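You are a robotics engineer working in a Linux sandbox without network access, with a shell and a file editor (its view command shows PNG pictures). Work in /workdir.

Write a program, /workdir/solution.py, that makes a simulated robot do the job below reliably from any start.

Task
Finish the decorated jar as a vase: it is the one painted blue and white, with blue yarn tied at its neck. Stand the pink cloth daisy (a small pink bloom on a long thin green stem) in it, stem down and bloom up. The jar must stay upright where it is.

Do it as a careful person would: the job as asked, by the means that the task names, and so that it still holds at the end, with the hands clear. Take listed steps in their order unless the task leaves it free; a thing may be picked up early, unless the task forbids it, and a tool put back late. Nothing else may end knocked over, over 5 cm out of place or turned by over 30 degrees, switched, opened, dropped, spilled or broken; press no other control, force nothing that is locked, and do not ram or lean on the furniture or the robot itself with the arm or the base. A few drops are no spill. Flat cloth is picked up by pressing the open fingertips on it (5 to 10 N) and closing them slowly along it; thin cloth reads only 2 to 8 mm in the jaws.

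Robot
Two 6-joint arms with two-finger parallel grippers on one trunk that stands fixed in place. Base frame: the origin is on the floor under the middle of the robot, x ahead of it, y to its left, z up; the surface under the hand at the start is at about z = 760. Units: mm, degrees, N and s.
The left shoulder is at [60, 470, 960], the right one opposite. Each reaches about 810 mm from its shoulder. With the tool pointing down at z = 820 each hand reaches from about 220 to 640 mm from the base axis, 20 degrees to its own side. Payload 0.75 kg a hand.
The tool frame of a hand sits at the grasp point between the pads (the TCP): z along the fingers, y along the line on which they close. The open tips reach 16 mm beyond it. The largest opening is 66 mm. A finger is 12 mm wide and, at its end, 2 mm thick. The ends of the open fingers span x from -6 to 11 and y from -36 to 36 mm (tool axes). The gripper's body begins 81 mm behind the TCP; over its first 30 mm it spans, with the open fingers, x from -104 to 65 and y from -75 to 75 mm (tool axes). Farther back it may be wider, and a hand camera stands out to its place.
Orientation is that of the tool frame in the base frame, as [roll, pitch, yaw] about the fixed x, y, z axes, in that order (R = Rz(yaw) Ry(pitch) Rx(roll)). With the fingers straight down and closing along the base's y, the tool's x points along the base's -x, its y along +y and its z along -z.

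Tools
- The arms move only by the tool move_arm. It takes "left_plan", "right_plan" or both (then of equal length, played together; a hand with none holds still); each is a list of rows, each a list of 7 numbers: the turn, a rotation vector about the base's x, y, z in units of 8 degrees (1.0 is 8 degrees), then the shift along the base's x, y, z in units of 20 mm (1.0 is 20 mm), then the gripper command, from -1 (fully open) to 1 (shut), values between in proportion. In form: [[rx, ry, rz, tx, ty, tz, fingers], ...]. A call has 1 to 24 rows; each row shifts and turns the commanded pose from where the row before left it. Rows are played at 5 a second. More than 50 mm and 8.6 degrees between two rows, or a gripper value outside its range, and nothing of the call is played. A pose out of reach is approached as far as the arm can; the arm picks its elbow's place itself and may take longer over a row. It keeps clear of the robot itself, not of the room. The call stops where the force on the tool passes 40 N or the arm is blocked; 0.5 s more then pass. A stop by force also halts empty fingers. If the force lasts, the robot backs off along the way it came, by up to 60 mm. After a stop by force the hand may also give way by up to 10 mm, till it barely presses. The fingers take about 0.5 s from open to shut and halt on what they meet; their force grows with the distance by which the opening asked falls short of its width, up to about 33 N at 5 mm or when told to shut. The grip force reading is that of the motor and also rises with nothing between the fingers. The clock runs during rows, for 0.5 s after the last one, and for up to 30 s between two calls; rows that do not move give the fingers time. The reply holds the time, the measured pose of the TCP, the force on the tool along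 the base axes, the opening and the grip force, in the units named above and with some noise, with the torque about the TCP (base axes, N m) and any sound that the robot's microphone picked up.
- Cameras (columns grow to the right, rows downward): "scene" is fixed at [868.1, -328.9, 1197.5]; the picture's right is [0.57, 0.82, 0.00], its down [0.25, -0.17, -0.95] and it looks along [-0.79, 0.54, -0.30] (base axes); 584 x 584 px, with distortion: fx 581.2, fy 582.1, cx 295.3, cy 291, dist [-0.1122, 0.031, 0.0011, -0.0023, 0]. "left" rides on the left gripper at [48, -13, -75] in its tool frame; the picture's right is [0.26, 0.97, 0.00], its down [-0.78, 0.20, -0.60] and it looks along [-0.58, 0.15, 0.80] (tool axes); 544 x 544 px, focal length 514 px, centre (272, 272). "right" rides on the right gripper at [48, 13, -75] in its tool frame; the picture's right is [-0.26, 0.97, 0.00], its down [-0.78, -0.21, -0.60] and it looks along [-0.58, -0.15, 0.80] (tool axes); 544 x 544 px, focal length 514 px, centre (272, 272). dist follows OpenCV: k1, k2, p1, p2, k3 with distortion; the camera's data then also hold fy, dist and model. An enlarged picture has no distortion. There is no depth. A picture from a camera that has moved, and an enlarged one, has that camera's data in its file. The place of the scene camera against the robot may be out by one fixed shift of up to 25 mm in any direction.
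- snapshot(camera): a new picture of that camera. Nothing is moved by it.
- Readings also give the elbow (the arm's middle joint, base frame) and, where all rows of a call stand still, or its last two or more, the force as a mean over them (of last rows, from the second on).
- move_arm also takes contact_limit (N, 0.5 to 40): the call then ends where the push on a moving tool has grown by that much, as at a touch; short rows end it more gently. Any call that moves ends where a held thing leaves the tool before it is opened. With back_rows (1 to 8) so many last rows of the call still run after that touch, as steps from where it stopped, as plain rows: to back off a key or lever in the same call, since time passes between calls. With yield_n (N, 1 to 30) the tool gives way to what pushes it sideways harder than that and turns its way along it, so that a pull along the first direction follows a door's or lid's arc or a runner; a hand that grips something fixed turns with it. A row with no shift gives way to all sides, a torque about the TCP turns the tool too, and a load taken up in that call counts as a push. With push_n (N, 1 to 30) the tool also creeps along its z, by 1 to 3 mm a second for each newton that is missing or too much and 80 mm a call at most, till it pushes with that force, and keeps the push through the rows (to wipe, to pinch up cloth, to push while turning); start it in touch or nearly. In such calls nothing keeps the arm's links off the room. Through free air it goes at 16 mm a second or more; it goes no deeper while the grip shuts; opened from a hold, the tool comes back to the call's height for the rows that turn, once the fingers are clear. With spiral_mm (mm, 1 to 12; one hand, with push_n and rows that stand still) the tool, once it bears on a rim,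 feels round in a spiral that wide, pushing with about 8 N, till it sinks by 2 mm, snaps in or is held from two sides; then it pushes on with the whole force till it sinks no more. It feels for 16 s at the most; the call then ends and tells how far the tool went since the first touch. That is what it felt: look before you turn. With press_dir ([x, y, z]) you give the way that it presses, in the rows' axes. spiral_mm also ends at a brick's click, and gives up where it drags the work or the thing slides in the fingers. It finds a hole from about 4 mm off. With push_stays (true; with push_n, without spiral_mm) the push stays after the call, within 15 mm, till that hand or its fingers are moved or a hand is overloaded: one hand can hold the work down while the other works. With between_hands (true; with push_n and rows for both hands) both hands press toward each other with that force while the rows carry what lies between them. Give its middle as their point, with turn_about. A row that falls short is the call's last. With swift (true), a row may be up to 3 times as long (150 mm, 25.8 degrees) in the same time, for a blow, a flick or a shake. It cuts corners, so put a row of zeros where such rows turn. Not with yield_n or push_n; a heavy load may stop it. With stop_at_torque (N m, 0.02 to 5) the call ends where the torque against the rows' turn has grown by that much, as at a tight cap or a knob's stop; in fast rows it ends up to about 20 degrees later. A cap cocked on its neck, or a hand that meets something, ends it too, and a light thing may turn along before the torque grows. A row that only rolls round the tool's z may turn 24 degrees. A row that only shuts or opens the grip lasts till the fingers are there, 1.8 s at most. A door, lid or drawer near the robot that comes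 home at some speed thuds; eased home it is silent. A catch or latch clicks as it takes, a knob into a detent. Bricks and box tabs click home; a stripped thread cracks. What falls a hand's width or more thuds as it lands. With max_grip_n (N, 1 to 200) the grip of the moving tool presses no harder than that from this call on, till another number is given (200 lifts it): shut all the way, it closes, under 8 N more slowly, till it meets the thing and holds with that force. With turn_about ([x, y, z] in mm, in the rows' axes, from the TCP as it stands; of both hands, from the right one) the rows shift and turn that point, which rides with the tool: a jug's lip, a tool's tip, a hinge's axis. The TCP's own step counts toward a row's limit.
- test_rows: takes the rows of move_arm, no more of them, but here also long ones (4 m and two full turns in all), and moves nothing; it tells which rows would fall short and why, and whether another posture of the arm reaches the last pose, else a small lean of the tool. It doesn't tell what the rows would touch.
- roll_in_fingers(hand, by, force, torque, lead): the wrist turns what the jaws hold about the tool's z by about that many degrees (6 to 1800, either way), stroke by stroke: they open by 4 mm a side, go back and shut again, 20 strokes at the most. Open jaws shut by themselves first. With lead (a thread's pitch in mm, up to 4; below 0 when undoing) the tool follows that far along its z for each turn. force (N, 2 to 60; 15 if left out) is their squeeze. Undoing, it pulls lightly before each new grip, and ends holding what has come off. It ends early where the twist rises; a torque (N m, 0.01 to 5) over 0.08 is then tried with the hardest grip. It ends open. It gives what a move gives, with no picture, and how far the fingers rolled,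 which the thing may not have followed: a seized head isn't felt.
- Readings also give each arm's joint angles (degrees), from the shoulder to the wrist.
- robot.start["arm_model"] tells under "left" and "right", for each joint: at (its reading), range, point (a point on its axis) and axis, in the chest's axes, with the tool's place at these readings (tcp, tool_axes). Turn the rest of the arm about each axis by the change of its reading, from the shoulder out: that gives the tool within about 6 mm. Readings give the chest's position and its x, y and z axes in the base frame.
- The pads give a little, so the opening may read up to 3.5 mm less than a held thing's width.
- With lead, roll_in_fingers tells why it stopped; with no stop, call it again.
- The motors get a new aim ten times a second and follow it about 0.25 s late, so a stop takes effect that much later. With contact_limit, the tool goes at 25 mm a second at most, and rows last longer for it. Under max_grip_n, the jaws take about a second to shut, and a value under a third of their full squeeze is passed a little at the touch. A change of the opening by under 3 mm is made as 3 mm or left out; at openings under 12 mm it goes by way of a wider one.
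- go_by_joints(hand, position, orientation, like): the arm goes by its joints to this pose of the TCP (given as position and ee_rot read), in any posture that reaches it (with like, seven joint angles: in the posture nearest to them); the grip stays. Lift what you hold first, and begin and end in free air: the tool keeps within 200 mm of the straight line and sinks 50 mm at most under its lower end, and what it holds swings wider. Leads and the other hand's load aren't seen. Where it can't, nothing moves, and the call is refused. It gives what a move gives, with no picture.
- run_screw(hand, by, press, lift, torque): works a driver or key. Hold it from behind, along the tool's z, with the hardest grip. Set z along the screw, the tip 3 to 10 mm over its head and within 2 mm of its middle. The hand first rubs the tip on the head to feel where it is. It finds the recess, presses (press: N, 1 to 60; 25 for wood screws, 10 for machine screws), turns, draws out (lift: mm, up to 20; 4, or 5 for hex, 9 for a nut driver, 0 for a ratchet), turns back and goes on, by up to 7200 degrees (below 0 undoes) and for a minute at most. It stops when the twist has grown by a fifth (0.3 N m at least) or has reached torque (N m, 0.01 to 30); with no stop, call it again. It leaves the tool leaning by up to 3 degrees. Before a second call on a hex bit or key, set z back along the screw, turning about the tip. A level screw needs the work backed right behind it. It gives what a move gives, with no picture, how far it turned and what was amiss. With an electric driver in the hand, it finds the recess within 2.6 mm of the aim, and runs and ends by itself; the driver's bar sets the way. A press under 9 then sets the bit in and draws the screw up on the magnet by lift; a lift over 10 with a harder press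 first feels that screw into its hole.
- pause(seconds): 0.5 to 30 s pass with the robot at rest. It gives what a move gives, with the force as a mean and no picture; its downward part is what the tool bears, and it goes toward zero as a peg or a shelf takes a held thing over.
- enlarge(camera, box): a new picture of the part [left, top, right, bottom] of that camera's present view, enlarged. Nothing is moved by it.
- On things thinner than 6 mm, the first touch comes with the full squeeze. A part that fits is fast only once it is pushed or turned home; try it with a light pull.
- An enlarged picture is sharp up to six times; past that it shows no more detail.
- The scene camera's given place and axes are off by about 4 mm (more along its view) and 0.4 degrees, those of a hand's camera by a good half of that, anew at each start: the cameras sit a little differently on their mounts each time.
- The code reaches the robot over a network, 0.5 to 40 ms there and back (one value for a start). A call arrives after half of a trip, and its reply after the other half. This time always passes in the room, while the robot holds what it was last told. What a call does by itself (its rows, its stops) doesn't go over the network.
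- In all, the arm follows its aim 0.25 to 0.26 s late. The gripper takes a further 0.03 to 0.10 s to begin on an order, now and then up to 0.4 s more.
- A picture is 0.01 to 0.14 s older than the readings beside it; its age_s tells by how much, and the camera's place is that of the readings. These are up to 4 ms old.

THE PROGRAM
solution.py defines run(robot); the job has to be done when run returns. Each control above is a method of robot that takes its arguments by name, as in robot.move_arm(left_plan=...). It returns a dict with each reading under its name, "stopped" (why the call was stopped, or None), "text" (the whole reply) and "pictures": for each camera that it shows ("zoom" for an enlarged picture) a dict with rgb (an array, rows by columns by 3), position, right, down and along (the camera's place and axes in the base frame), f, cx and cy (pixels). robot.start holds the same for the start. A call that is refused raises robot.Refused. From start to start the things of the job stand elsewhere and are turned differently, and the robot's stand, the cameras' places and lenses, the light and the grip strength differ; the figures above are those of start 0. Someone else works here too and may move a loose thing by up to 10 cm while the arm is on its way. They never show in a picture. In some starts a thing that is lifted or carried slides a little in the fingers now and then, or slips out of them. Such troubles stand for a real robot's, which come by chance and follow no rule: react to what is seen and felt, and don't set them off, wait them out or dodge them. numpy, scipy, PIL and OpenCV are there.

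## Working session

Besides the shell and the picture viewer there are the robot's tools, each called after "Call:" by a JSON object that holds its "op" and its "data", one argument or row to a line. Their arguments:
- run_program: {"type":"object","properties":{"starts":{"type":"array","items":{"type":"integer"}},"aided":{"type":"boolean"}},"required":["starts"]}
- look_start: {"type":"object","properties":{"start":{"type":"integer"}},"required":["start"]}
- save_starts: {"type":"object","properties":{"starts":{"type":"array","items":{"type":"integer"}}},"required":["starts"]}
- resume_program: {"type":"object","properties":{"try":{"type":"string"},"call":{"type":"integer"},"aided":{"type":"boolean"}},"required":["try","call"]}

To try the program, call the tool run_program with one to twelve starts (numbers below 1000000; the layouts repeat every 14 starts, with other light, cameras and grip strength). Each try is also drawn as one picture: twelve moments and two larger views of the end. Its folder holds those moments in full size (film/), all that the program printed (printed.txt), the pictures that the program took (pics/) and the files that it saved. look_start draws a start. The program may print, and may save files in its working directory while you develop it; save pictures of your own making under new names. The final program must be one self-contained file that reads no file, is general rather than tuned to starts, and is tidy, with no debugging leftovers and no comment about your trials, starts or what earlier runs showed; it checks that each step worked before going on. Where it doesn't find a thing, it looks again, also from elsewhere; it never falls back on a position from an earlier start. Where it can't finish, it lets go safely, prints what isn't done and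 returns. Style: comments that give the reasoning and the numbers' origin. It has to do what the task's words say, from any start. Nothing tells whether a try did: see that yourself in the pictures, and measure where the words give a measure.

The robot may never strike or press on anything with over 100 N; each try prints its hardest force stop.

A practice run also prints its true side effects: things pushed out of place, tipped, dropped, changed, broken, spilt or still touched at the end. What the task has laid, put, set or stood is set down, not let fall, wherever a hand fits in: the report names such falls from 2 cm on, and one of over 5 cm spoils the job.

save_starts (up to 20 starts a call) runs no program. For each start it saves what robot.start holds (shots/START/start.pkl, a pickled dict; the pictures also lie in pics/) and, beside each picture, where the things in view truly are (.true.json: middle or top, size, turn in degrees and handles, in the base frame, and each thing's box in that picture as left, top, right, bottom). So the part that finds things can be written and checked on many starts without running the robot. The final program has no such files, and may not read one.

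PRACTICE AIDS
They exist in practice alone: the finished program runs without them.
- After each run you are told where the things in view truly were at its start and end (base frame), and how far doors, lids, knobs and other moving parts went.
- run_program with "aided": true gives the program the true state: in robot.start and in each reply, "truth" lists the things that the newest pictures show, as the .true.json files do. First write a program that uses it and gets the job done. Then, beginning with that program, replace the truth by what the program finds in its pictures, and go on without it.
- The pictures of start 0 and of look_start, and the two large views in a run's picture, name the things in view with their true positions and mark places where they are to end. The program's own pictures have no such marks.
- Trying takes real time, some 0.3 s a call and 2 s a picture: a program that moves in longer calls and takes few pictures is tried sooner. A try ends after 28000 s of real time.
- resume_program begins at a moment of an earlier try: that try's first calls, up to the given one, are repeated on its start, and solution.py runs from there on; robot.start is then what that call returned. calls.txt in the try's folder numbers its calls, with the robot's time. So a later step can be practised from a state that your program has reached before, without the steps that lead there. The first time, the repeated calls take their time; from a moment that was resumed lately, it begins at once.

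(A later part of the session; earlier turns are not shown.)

View /workdir/runs/017_start166/film.png

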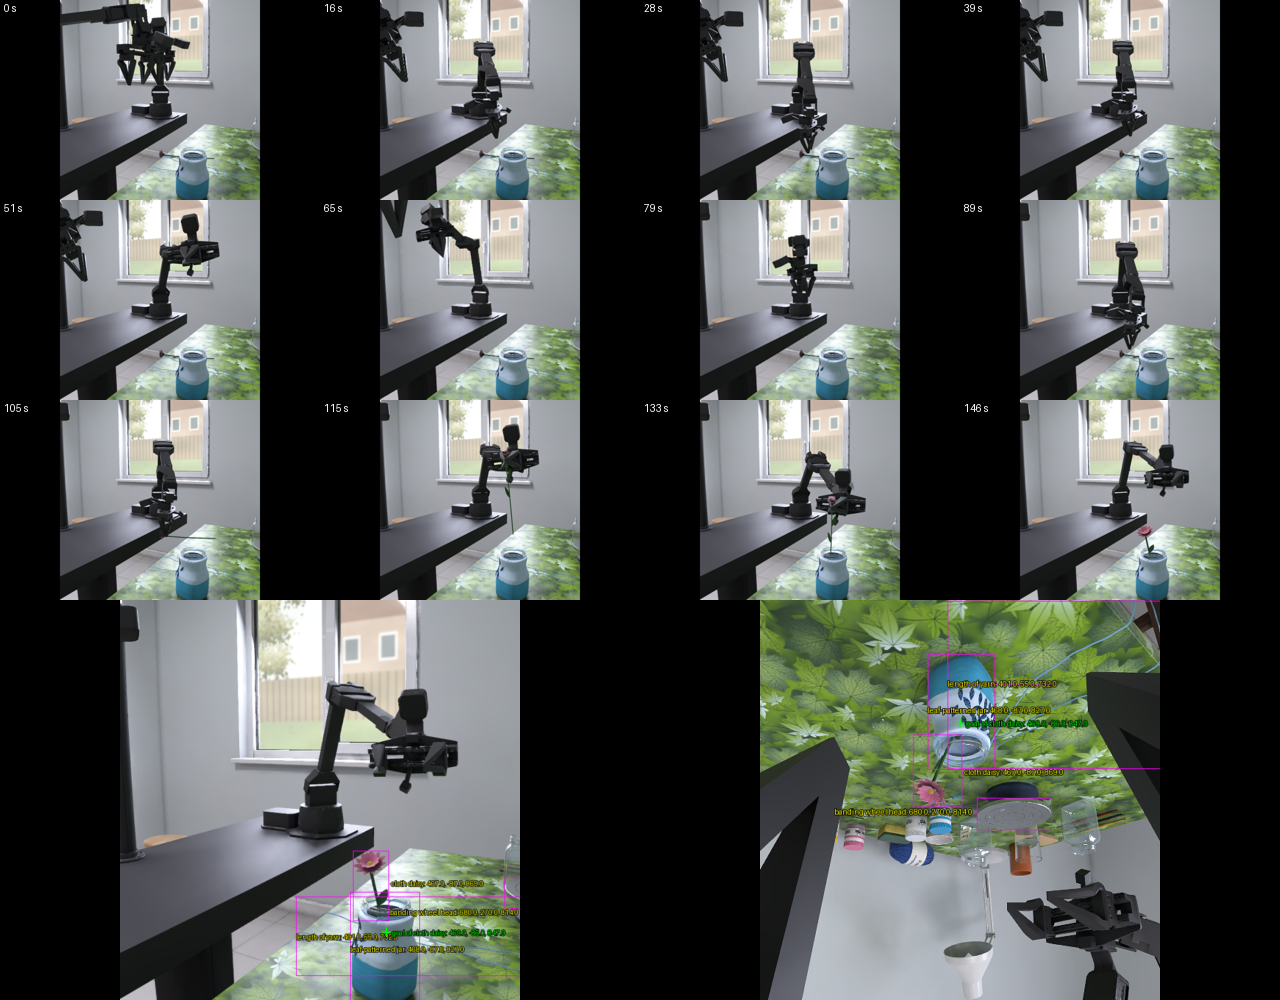

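```bash
cd /workdir && wc -l dev/p1.py dev/p2.py dev/p3.py && cat dev/build.sh && sed -n 1,330p dev/p1.py
```

```text
  591 dev/p1.py
  372 dev/p2.py
  475 dev/p3.py
 1438 total
#!/bin/bash
# build.sh [final|hookfile]
cd /workdir
cat dev/p1.py dev/p2.py dev/p3.py > dev/main.py
if [ "$1" = final ]; then cp dev/main.py solution.py
elif [ -n "$1" ]; then (cat dev/main.py; sed "/^#HOOK/r $1" dev/tail.py) > solution.py
else cat dev/main.py dev/tail.py > solution.py; fi
python -m py_compile solution.py && awk 'length>120{print FILENAME": "FNR": "length}' dev/main.py
python -m pyflakes dev/main.py 2>/dev/null
wc -l dev/main.py
"""Stands the pink cloth daisy in the blue and white jar.

The arms are soft and their readings are some degrees off, so nothing is placed by readings alone:

1. The print of the table cloth ties all pictures together and gives the true pose of each camera and hand.
2. The jar is found by its two colours, the daisy as a pink spot with a straight green stem running from it.
3. One hand pinches the stem just under the bloom and turns level, so that the stem hangs plumb.
4. The scene camera and the other hand's camera guide the stem through the mouth and down to the jar's floor.
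5. The hand opens and draws back, and the cameras check that the daisy stands.

A step that fails raises Trouble; the hand backs out and the job goes on from what is then seen.
Units are mm and degrees, places are in the base frame, and a pose is (position, rotation matrix).
"""
import itertools
from collections import Counter, namedtuple

import cv2
import numpy as np
from scipy.optimize import least_squares
from scipy.spatial.transform import Rotation

UP = np.array([0.0, 0.0, 1.0])
TABLE_Z = 760.0  # Given with the task.

# Measured sizes of the two things. The jar is 81 mm square with round corners; its radius is taken over the corners.
JAR_HEIGHT, JAR_RADIUS, JAR_FLOOR, MOUTH_RADIUS = 135.0, 44.0, 8.0, 28.0
DAISY_LENGTH, BLOOM_RADIUS, STEM_RADIUS = 215.0, 21.0, 1.7
LYING_Z = TABLE_Z + 19.5  # A lying daisy rests on its petals and its tip: this is the middle of its bloom.
STANDING_Z = TABLE_Z + 205  # The same for a daisy that leans in the jar by the 20 to 25 degrees that the mouth allows.

# Gripper commands. Ajar (43 mm) leaves the bloom in sight; narrow (20 mm) keeps yarn beside the stem out of the pinch.
OPEN, AJAR, NARROW, SHUT = -1.0, -0.3, 0.4, 1.0
SQUEEZE = 15  # N: plenty for a few grams, and half of what the fingers can do.
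# Tool axes, from the gripper's description. The stem is pinched in the middle of the fingers' width and 9 mm from
# their ends, so that the ends pass over any yarn that lies under a daisy propped up by its bloom.
PINCH = np.array([2.5, 0.0, 7.0])
FINGERTIPS = np.array([[x, y, 16.0] for x in (-6, 11) for y in (-11, 11)])
# Balls (x, y, z, radius) that cover the wrist, the gripper's body, its camera and the open fingers, in tool axes.
HAND_BALLS = np.array([
    [0, 0, -200, 42], [0, 0, -150, 42], [0, 0, -100, 30], [0, 52, -98, 28], [0, -52, -98, 28],
    [-78, 0, -104, 33], [-42, 0, -118, 26], [48, 0, -85, 20],
    [0, 42, -58, 26], [0, -42, -58, 26], [0, 34, -24, 16], [0, -34, -24, 16]], float)
# The robot's own stand, measured: the box of the plank that carries the arms, and the pole behind it.
PLANK = np.array([[-290.0, -630.0, 770.0], [165.0, 630.0, 840.0]])
POLE = np.array([-250.0, 0.0])

HOVER = 80.0  # Height over the grasp where the arm's swings begin and end; joint friction eats up to 20 mm of it.
LEAN = 8.0  # The daisy is let go leaning away from the hand, so that it tips away from the fingers.
RETREAT = 110.0  # Takes the fingers past the bloom whichever way it leans: 70 mm of lean, its radius and a margin.


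class Trouble(Exception):
    """A step did not work."""


# ---------------------------------------------------------------- geometry

def unit(v):
    return v / np.linalg.norm(v, axis=-1, keepdims=True)


def flat(v):
    """The horizontal direction of v."""
    return unit(v * np.array([1.0, 1.0, 0.0]))


def turn(axis, degrees):
    """Rotation matrix (or a stack of them) about a unit axis."""
    return Rotation.from_rotvec(np.multiply.outer(np.radians(degrees), axis)).as_matrix()


def level(degrees):
    """Horizontal unit vector(s) with this heading."""
    a = np.radians(degrees)
    return np.stack([np.cos(a), np.sin(a), np.zeros_like(a)], -1)


def angle_about(axis, a, b):
    """Signed angle that turns a towards b about the axis."""
    return np.degrees(np.arctan2(axis @ np.cross(a, b), a @ b - (a @ axis) * (b @ axis)))


def angle_between(a, b):
    return np.degrees(np.arctan2(np.linalg.norm(np.cross(a, b)), a @ b))


def acute(a, b):
    """The angle between two lines, 0 to 90 degrees."""
    return 90 - abs(90 - angle_between(a, b))


def align(a, b):
    """Smallest rotation that takes the unit vector a to b."""
    return turn(unit(np.cross(a, b) + 1e-12), angle_between(a, b))


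def distance(a, b):
    return np.linalg.norm(a - b, axis=-1)


def ramp(value, low, high):
    """0 below low, 1 above high, and linear between them."""
    return np.clip((value - low) / (high - low), 0, 1)


def square_grid(steps):
    """All horizontal offsets with x and y taken from the steps."""
    return np.stack(np.meshgrid(steps, steps, 0.0), -1).reshape(-1, 3)


class Rod:
    """The daisy's axis: the middle of the bloom's top, and the unit vector from the stem's tip towards it."""

    def __init__(self, top, axis):
        self.top, self.axis = np.asarray(top, float), unit(np.asarray(axis, float))

    @classmethod
    def resting(cls, top, heading):
        """With the tip on the table."""
        top = np.r_[top[:2], max(top[2], TABLE_Z + STEM_RADIUS)]
        rise = min((top[2] - TABLE_Z - STEM_RADIUS) / DAISY_LENGTH, 0.85)
        return cls(top, np.sqrt(1 - rise ** 2) * level(heading) + rise * UP)

    @property
    def tip(self):
        return self.at(DAISY_LENGTH)

    def at(self, from_top):
        return self.top - np.multiply.outer(from_top, self.axis)

    def at_height(self, z):
        return self.top + self.axis * (z - self.top[2]) / self.axis[2]

    def ends(self):
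        return self.at([0, DAISY_LENGTH])

    def turned(self, from_top, axis):
        """Swung about one of its points into this direction."""
        return Rod(self.at(from_top) + from_top * axis, axis)

    def placed(self, position, rotation):
        """From the axes of a tool at this pose to the base frame."""
        return Rod(position + rotation @ self.top, rotation @ self.axis)

    def held_by(self, position, rotation):
        """From the base frame to the axes of a tool at this pose."""
        return Rod((self.top - position) @ rotation, self.axis @ rotation)


# ---------------------------------------------------------------- cameras

def camera_pose(picture):
    axes = np.column_stack([picture["right"], picture["down"], picture["along"]])
    return np.array(picture["position"], float), Rotation.from_matrix(axes).as_matrix()


def sample(image, pixels):
    """Interpolated values of an image at an array of pixel places."""
    grid = pixels.reshape(-1, pixels.shape[-2], 2).astype(np.float32)
    values = cv2.remap(image, grid, None, cv2.INTER_LINEAR, borderMode=cv2.BORDER_REPLICATE)
    return values.reshape(pixels.shape[:-1] + image.shape[2:])


class Station:
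    """One placing of a camera, with the error of its given pose: a turn (degrees) about a pivot, and a shift (mm)."""

    def __init__(self, name, pivot, error=np.zeros(6)):
        self.name, self.pivot, self.error = name, np.array(pivot, float), error
        self.matches = 0  # How many spots of the cloth tie it to other stations.

    def correct(self, position, rotation, error=None):
        """The true pose of something that is read at this one."""
        error = self.error if error is None else error
        fix = cv2.Rodrigues(np.radians(error[:3]))[0]
        return self.pivot + fix @ (position - self.pivot) + error[3:], fix @ rotation

    def reading_for(self, position, rotation):
        """What the tool has to read to be truly at this pose; on a short way its error travels with it."""
        return position - self.error[3:], cv2.Rodrigues(np.radians(self.error[:3]))[0].T @ rotation


class View:
    """A picture with its camera model and its colour maps (0 to 1)."""

    def __init__(self, picture, station):
        self.station, self.given = station, camera_pose(picture)
        self.focal = np.array([picture["f"], picture.get("fy", picture["f"])])
        self.centre = np.array([picture["cx"], picture["cy"]]) - 0.5
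        self.dist = np.array(picture.get("dist", np.zeros(5)), float)
        self.size = np.array(picture["rgb"].shape[1::-1])
        # Differences of logarithms are colour ratios, which stay the same in light and shade. The ramps lie between
        # each thing's colour and the cloth's, with about 0.1 to spare for a camera's colour cast.
        self.log = np.log(picture["rgb"].astype(np.float32) + 8)
        red, green, blue = cv2.GaussianBlur(self.log, (0, 0), 0.8).transpose(2, 0, 1)
        self.pink = ramp(red - green, 0.15, 0.35) * ramp(blue - green + 0.15 * (red - green), -0.05, 0.08)
        self.blue = ramp(green - red, 0.3, 0.5) * ramp(blue - green, -0.12, 0.02)
        self.white = ramp(blue - green, -0.12, -0.02) * (1 - self.blue) * ramp(green - np.median(green), -0.9, -0.5)
        self.cloth = cv2.blur(ramp(2 * green - red - blue, 0.05, 0.25) * ramp(green - blue, 0.0, 0.1), (9, 9))
        # Green against red tells the stem from the cloth best; the other two channels vary more within the print.
        self.tint = np.dstack([green - red, 0.4 * (green - blue), 0.35 * green])

    @property
    def pose(self):
        return self.station.correct(*self.given)

    @property
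    def eye(self):
        return self.pose[0]

    def project(self, points):
        eye, axes = self.pose
        local = (points - eye) @ axes
        spots = np.clip(local[..., :2] / np.maximum(local[..., 2:], 1e-3), -3, 3)
        if self.dist.any():
            k1, k2, p1, p2, k3 = self.dist
            x, y = spots[..., 0], spots[..., 1]
            r2 = np.minimum(x * x + y * y, 1)  # The lens model holds in the picture only; far outside it folds back.
            gain = 1 + r2 * (k1 + r2 * (k2 + r2 * k3))
            spots = np.stack([x * gain + 2 * p1 * x * y + p2 * (r2 + 2 * x * x),
                              y * gain + p1 * (r2 + 2 * y * y) + 2 * p2 * x * y], -1)
        return spots * self.focal + self.centre

    def rays(self, pixels):
        spots = ((pixels - self.centre) / self.focal).reshape(-1, 1, 2)
        spots = cv2.undistortPoints(spots, np.eye(3), self.dist).reshape(-1, 2)
        return unit(np.c_[spots, np.ones(len(spots))] @ self.pose[1].T)

    def down_to(self, rays, z):
        """Where the rays reach this height; those that do not sink end far away."""
        return self.eye + rays * (z - self.eye[2]) / np.minimum(rays[..., 2:], -0.02)

    def scale(self, points):
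        """Pixels per millimetre at these points."""
        eye, axes = self.pose
        return self.focal[0] / np.maximum((points - eye) @ axes[:, 2], 1.0)

    def inside(self, pixels):
        return ((pixels >= 0) & (pixels <= self.size - 1)).all(-1)

    def shows(self, points):
        return self.inside(self.project(points))

    def read(self, image, points):
        """A colour map's values at points of the room; 0 outside the picture."""
        pixels = self.project(points)
        return sample(image, pixels) * self.inside(pixels)


def tied(views):
    """The views whose pose the cloth has confirmed, or all if there is none."""
    return [view for view in views if view.station.matches] or views


class Cloth:
    """A plan of where bare cloth has been seen, in cells of 25 mm as far out as the arms reach."""

    STEPS = np.arange(-1300, 1301, 25.0)
    CELLS = (TABLE_Z * UP + square_grid(STEPS)).reshape(len(STEPS), len(STEPS), 3)

    def __init__(self):
        self.bare = np.zeros(self.CELLS.shape[:2], np.float32)

    def add(self, view):
        self.bare[view.read(view.cloth, self.CELLS) > 0.6] = 1

    def places(self):
        return self.CELLS[::2, ::2][self.bare[::2, ::2] > 0]

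    def is_bare_round(self, daisy):
        """Whether there is room for a lying daisy, and for open fingers beside it."""
        beside = np.outer([-35, 0, 35], unit(np.cross(UP, daisy.axis)))
        points = daisy.at(np.linspace(-30, DAISY_LENGTH + 10, 10))[:, None] + beside
        return sample(self.bare, (points[..., :2] - self.STEPS[0]) / 25).min() > 0.5


def table_to_camera(position, rotation):
    """Homography from table points (x, y, 1) to directions in the camera."""
    return rotation.T @ np.column_stack([[1, 0, 0], [0, 1, 0], TABLE_Z * UP - position])


class Patch:
    """The cloth's print in one picture, as features of its plan view at 1 mm a pixel.

    Plan views look alike from all sides and need no turning or scaling to be compared.
    """

    def __init__(self, view):
        self.station, self.given = view.station, view.given
        self.drawn_by = table_to_camera(*view.pose)
        self.points, self.looks = np.zeros((0, 2)), None
        grid = np.stack(np.meshgrid(*[np.linspace(0, n - 1, 16) for n in view.size]), -1).reshape(-1, 2)
        ground = view.down_to(view.rays(grid), TABLE_Z)
        # Seen at less than 15 degrees (sine 1 / 3.8) the print is too smeared to be of use.
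        ground = ground[distance(ground, view.eye) < 3.8 * (view.eye[2] - TABLE_Z), :2]
        if len(ground) < 8:
            return
        middle = np.median(ground, 0)
        low, high = np.maximum(ground.min(0), middle - 450), np.minimum(ground.max(0), middle + 450)
        x, y = np.meshgrid(np.arange(low[0], high[0] + 20), np.arange(low[1], high[1] + 20))
        pixels = view.project(np.stack([x, y, np.full_like(x, TABLE_Z)], -1))
        blur = np.clip(0.3 * view.scale(np.r_[middle, TABLE_Z]), 0.3, 3)
        grey = sample(cv2.GaussianBlur(view.log[..., :2].mean(-1), (0, 0), blur), pixels)
        # Whatever is wider than a printed leaf's lobe is lighting and is taken out.
        grey = np.clip(128 + 130 * (grey - cv2.GaussianBlur(grey, (0, 0), 12)), 0, 255).astype(np.uint8)
        cloth = view.inside(pixels) & (cv2.GaussianBlur(sample(view.cloth, pixels), (0, 0), 5) > 0.3)
        sift = cv2.SIFT_create(contrastThreshold=0.02)
        found = sift.detect(grey, cv2.erode(cloth.astype(np.uint8), np.ones((9, 9))))
        found = sorted({k.pt: k for k in found if k.size < 16}.values(), key=lambda k: -k.response)[:1200]
        if len(found) >= 12:
            unturned = [cv2.KeyPoint(*k.pt, k.size, 0, k.response, k.octave) for k in found]
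            found, self.looks = sift.compute(grey, unturned)
            self.points = np.array([k.pt for k in found]) + low

    def to_table(self, error=None):
        """Homography from the plan view as it was drawn to the table."""
        return np.linalg.solve(table_to_camera(*self.station.correct(*self.given, error)), self.drawn_by)

    def placed(self):
        return cv2.perspectiveTransform(self.points[None], self.to_table())[0]

    def match(self, other):
        """Pairs of plan points that show the same spot of the cloth in both patches, or None."""
        # The print repeats, so only partners within what 6 degrees make at arm's length are considered.
        near = (distance(self.placed()[:, None], other.placed()) < 130).astype(np.uint8)
        pairs = [m for m in cv2.BFMatcher().knnMatch(self.looks, other.looks, 2, mask=near) if len(m) == 2]
        pairs = np.array([(a.queryIdx, a.trainIdx) for a, b in pairs if a.distance < 0.8 * b.distance])
        # Any 4 pairs fit a homography; 14 do not by chance.
        if len(pairs) < 14:
            return None
        mine, theirs = self.points[pairs[:, 0]], other.points[pairs[:, 1]]
```

```bash
cd /workdir && sed -n 330,600p dev/p1.py
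```

```text
        mine, theirs = self.points[pairs[:, 0]], other.points[pairs[:, 1]]
        good = np.flatnonzero(cv2.findHomography(mine, theirs, cv2.RANSAC, 1.5)[1])
        if len(set(pairs[good, 1])) < 14:
            return None
        good = good[::len(good) // 60 + 1]
        return mine[good], theirs[good]


class Survey:
    """Finds the errors of all stations from the spots of cloth that their pictures share."""

    def __init__(self):
        self.stations, self.patches, self.links = [], [], []

    def add(self, view):
        new = Patch(view)
        if not len(new.points):
            return
        if view.station not in self.stations:
            self.stations.append(view.station)
        shared = [(view.shows(np.c_[p.placed(), np.full(len(p.points), TABLE_Z)]).sum(), p)
                  for p in self.patches if p.station is not view.station]
        links = []
        # A handful of partners fixes a pose; more only cost time.
        for _, old in sorted(shared, key=lambda s: -s[0])[:8]:
            pairs = new.match(old) if len(links) < 5 else None
            if pairs is not None:
                links.append((new, old, *pairs))
        if links and not self.adjust(self.links + links):
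            return
        for _, old, points, _ in links:
            new.station.matches += len(points)
            old.station.matches += len(points)
        self.patches.append(new)
        self.links += links

    def adjust(self, links):
        """Fits the scene's station and the 8 newest of the hands. False if the links cannot all be right."""
        hands = [s for s in self.stations if s.name != "scene"]
        free = [s for s in self.stations if s not in hands[:-8]]
        links = [k for k in links if k[0].station in free or k[1].station in free]
        patches = {p for k in links for p in k[:2]}
        # Standard deviations from the robot's description: the scene camera is true in its axes but shifted by up
        # to 25 mm, a hand is some millimetres and 2 to 6 degrees off. A feature is good to about 0.8 mm.
        spread = np.array([np.repeat([0.3, 12] if s.name == "scene" else [3, 4], 3) for s in free])

        def misfit(errors):
            error_of = dict(zip(free, errors.reshape(-1, 6)))
            maps = {p: p.to_table(error_of.get(p.station)) for p in patches}
            gaps = [cv2.perspectiveTransform(b[None], np.linalg.solve(maps[p], maps[q]))[0] - a for p, q, a, b in links]
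            return np.r_[np.concatenate(gaps).ravel() / 0.8, errors / spread.ravel()]

        fit = least_squares(misfit, np.concatenate([s.error for s in free]), xtol=1e-4, ftol=1e-5, max_nfev=25)
        errors = fit.x.reshape(-1, 6)
        if np.abs(errors / spread).max() > 4.5 or np.percentile(np.abs(fit.fun), 98) > 3:
            return False
        for station, error in zip(free, errors):
            station.error = error
        return True


# ---------------------------------------------------------------- finding things

def spots(view, image):
    """(ray, solid angle) of each patch of a colour map that is more than grain."""
    _, _, stats, centres = cv2.connectedComponentsWithStats(cv2.dilate((image > 0.5).astype(np.uint8), np.ones((3, 3))))
    return [(view.rays(centre)[0], area / view.focal.prod())
            for centre, area in zip(centres[1:], stats[1:, cv2.CC_STAT_AREA]) if area > 12]


def bloom_sized(solid_angle, far):
    """A bloom shows 1400 mm2 of its face, more with blur, and little when it is edge on and half hidden."""
    return 70 < solid_angle * far ** 2 < 2800


def blooms_at(view, z):
    """Where the pink spots of a view would be at this height, if they then have a bloom's size."""
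    places = [(view.down_to(ray, z), size) for ray, size in spots(view, view.pink)]
    return [place for place, size in places if bloom_sized(size, distance(place, view.eye))]


def blooms_in_space(views):
    """Places where two cameras both see a pink spot of a bloom's size."""
    sightings = [(view, *spot) for view in views for spot in spots(view, view.pink)]
    places = []
    for (a, ray_a, size_a), (b, ray_b, size_b) in itertools.combinations(sightings, 2):
        if 15 < angle_between(ray_a, ray_b) < 165:
            far_a, far_b = np.linalg.lstsq(np.column_stack([ray_a, -ray_b]), b.eye - a.eye, rcond=None)[0]
            on_a, on_b = a.eye + far_a * ray_a, b.eye + far_b * ray_b
            # The middles of two views of one bloom differ by up to half its radius.
            if min(far_a, far_b) > 0 and distance(on_a, on_b) < 12:
                if bloom_sized(size_a, far_a) and bloom_sized(size_b, far_b):
                    places.append((on_a + on_b) / 2)
    return places


def jar_fit(view, places):
    """How well a jar at each place agrees with the picture (up to 1), and its shares of blue and white.

    The jar is blue up to 55 mm and white from there to its shoulder at 110 mm. Blue beside it or ahead of its foot
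    counts against a place: that centres the fit and rules out blue things of another size. What the picture cuts
    off lowers the fit of all places alike, or it would pull the jar into the picture.
    """
    towards = flat(view.eye - places.mean(0))
    front = turn(UP, np.arange(-80, 81, 16)) @ towards
    sides = np.outer([-47, -43, 43, 47], np.cross(UP, towards))

    def mean_at(image, ring, heights):
        points = places[:, None] + (ring[:, None] + np.outer(heights, UP)).reshape(-1, 3)
        shown = view.shows(points)
        return view.read(image, points).sum(1) / np.maximum(shown.sum(1), 1) * shown.mean()

    blue = mean_at(view.blue, 37 * front, np.arange(3, 50, 6.5))
    white = mean_at(view.white, 36 * front, np.arange(64, 106, 8))
    spill = mean_at(view.blue, sides, [12, 24, 36, 48]) + mean_at(view.blue, 46 * front, [0])
    return 0.6 * blue + 0.4 * white - 0.3 * spill, blue, white


def climb_to_jar(views, place):
    """The place near this one where a jar fits all views best, and its fit in the best view that shows both colours."""
    # Two wide passes, since the blue leaves on the white part can put the first guess far out, then a fine one.
    for reach in (50, 30, 10):
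        places = place + square_grid(np.linspace(-reach, reach, 17))
        fits = np.array([jar_fit(view, places) for view in views])
        total = fits[:, 0].sum(0)
        weights = np.maximum(total - 0.97 * total.max(), 0) + 1e-9
        place = weights @ places / weights.sum()
    score, blue, white = fits[:, :, total.argmax()].T
    return np.max(score * (blue > 0.55) * (white > 0.3)), place


def find_jar(views, in_reach):
    """The middle of the jar's foot, or None if no view shows more than half of it."""
    guesses = []
    for view in views:
        for ray, size in spots(view, view.blue):
            # The blue band's face is about 4400 mm2; its middle is 28 mm up and as far ahead of the jar's axis.
            face = view.down_to(ray, TABLE_Z + 28)
            place = face - 28 * UP + 28 * flat(ray)
            if 400 < size * distance(face, view.eye) ** 2 < 11000 and in_reach(place):
                if all(distance(place, guess) > 20 for guess in guesses):
                    guesses.append(place)
    return max([(0.5, None)] + [climb_to_jar(views, guess) for guess in guesses], key=lambda found: found[0])[1]


def stem_evidence(view, points, axes):
    """For lines sampled at points (n, m, 3): how much each sample looks like a piece of stem, -0.3 to 1.

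    The cloth is green too, so colour is not enough. A stem differs from what lies on both sides of it in the same
    way, is a purer green than that, and hardly changes along its length.
    """
    middle = view.project(points)
    step = view.project(points + STEM_RADIUS * unit(np.cross(axes[:, None], points - view.eye))) - middle
    left, inner_a, inner_b, right = (sample(view.tint, middle + k * step) for k in (-1.9, -0.35, 0.35, 1.9))
    inner = (inner_a + inner_b) / 2
    contrast = np.sqrt(np.maximum(((inner - left) * (inner - right)).sum(-1), 0))
    greener = np.minimum(inner_a[..., 0], inner_b[..., 0]) - np.maximum(left[..., 0], right[..., 0])
    change = distance(inner[:, 1:], inner[:, :-1])
    change = np.minimum(np.c_[change[:, :1], change], np.c_[change, change[:, -1:]])
    green = ramp(inner[..., 0], 0.05, 0.22) * ramp(inner[..., 1], 0.0, 0.08)
    # The print's own grain makes about 0.04 in these units, a plainly visible stem 0.2.
    evidence = (contrast + np.clip(greener, -0.1, 0.1) - 1.5 * change - 0.04) / 0.15
    return np.clip(evidence, -0.3, 1) * green * view.inside(middle)


# The stem in one view: how many mm of it were seen, its line, and the samples' places along it with their evidence.
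Trace = namedtuple("Trace", "view seen rod marks evidence")


def trace(view, guess, pivot, spin, swing, slide, span):
    """The best line within this swing about the spin axis and this sideways slide of the guess.

    Pivot and span are measured from the daisy's top. The first pass steps by less than the stem's radius, so that
    it cannot be missed; the second refines it.
    """
    marks = np.linspace(*span, 36)
    centre, axis = guess.at(pivot), guess.axis
    pitch = np.degrees(STEM_RADIUS / np.abs(marks - pivot).max())
    for turns, slides in ((np.arange(-swing, swing, pitch), np.arange(-slide, slide + 0.1, 1.25)),
                          (np.linspace(-1.5, 1.5, 13) * pitch, np.linspace(-1.5, 1.5, 11))):
        axes = np.repeat(turn(spin, turns) @ axis, len(slides), 0)
        centres = centre + unit(np.cross(spin, axes)) * np.tile(slides, len(turns))[:, None]
        evidence = stem_evidence(view, centres[:, None] + (pivot - marks)[:, None] * axes[:, None], axes)
        best = evidence.sum(1).argmax()
        centre, axis = centres[best], axes[best]
    return Trace(view, evidence[best].mean() * np.ptp(marks), Rod(centre + pivot * axis, axis), marks, evidence[best])


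def traces_near(views, guess, pivot, swing, slide, span):
    """The stem's line in each view that shows it near the guess, the clearest first."""
    traces = []
    for view in views:
        marks = np.linspace(*span, 40)
        marks = marks[view.shows(guess.at(marks))]
        side = np.cross(unit(guess.at(pivot) - view.eye), guess.axis)
        # A piece under 20 mm, or one seen within 15 degrees of end on, has no direction to speak of.
        if len(marks) and np.ptp(marks) > 20 and np.linalg.norm(side) > 0.25:
            found = trace(view, guess, pivot, unit(np.cross(guess.axis, side)), swing, slide, marks[[0, -1]])
            # What the print gives by chance grows with the root of the length and stays under twice that.
            if found.seen > 2 * np.sqrt(np.ptp(marks)):
                traces.append(found)
    return sorted(traces, key=lambda t: -t.seen)


def spread_of(traces):
    """The widest angle between the traces' planes of sight."""
    normals = [np.cross(t.rod.axis, t.rod.top - t.view.eye) for t in traces]
    return max([acute(a, b) for a, b in itertools.combinations(normals, 2)], default=0)


def fuse(guess, traces, slack=np.full(6, 25.0)):
    """The rod that lies in the planes of sight of all traces; what they leave open stays as guessed.

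    Slack is the guess's uncertainty (mm) in x, y and z of the top and of the tip; a clear trace is good to 0.5 mm.
    """
    rows, sums = [np.eye(6) / slack], [guess.ends().ravel() / slack]
    for view, _, rod, marks, evidence in traces:
        normal = unit(np.cross(rod.axis, rod.top - view.eye))
        share, weight = marks / DAISY_LENGTH, np.maximum(evidence, 0) / 3
        rows.append(weight[:, None] * np.c_[np.outer(1 - share, normal), np.outer(share, normal)])
        sums.append(weight * (normal @ view.eye))
    top, tip = np.linalg.lstsq(np.vstack(rows), np.concatenate(sums), rcond=None)[0].reshape(2, 3)
    return Rod(top, top - tip)


def slide_to_bloom(views, rod, reach):
    """Moves the rod along itself till its top is in the bloom. Returns the best view's fit (up to 1) and the Rod."""
    shifts = np.arange(-reach, reach + 0.1, 0.5)
    spokes = turn(rod.axis, np.arange(0, 360, 15)) @ unit(np.cross(rod.axis, views[0].eye - rod.top))

    def ring(view, radius, depth):
        return view.read(view.pink, rod.at(depth - shifts)[:, None] + radius * spokes).mean(1)

    # The petals form a shallow cup: two rings that lie on it should be pink, two just outside it should not.
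    fits = np.array([ring(v, 10, 6) + ring(v, 15, 3.5) - ring(v, 27, 1) - ring(v, 27, 7) for v in views]) / 2
    total = fits.sum(0)
    weights = np.maximum(total - 0.85 * total.max(), 0) + 1e-9
    return fits[:, total.argmax()].max(), Rod(rod.at(-weights @ shifts / weights.sum()), rod.axis)


def resting_daisy(view, bloom):
    """The best Trace of all headings from a pink spot; nothing counts as seen if the spot has no bloom's shape."""
    found = trace(view, Rod.resting(bloom, 0.0), 0, UP, 180, 10, (20, DAISY_LENGTH - 8))
    fit, rod = slide_to_bloom([view], found.rod, 20)
    return found._replace(seen=found.seen * (fit > 0.2), rod=rod)


def stands_in(jar, bloom, views):
    """Whether the bloom's daisy is in the jar: it is high up, off to one side, and two views show a stem to the rim."""
    if abs(bloom[2] - STANDING_Z) > 30 or not 25 < distance(bloom[:2], jar[:2]) < 110:
        return False
    rim = jar + JAR_HEIGHT * UP + (MOUTH_RADIUS - STEM_RADIUS) * flat(bloom - jar)
    return len(traces_near(views, Rod(bloom, bloom - rim), 0, 15, 6, (20, 80))) > 1


def yarn_under(view, daisy, grasp):
    """Whether there is blue on the table where the fingertips will close."""
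    along = flat(daisy.axis)
    sweep = square_grid(np.linspace(-1, 1, 21)) @ np.array([10 * along, 13 * np.cross(UP, along), UP])
    return view.read(view.blue, np.r_[daisy.at(grasp.from_top)[:2], TABLE_Z + 2] + sweep).mean() > 0.02
```

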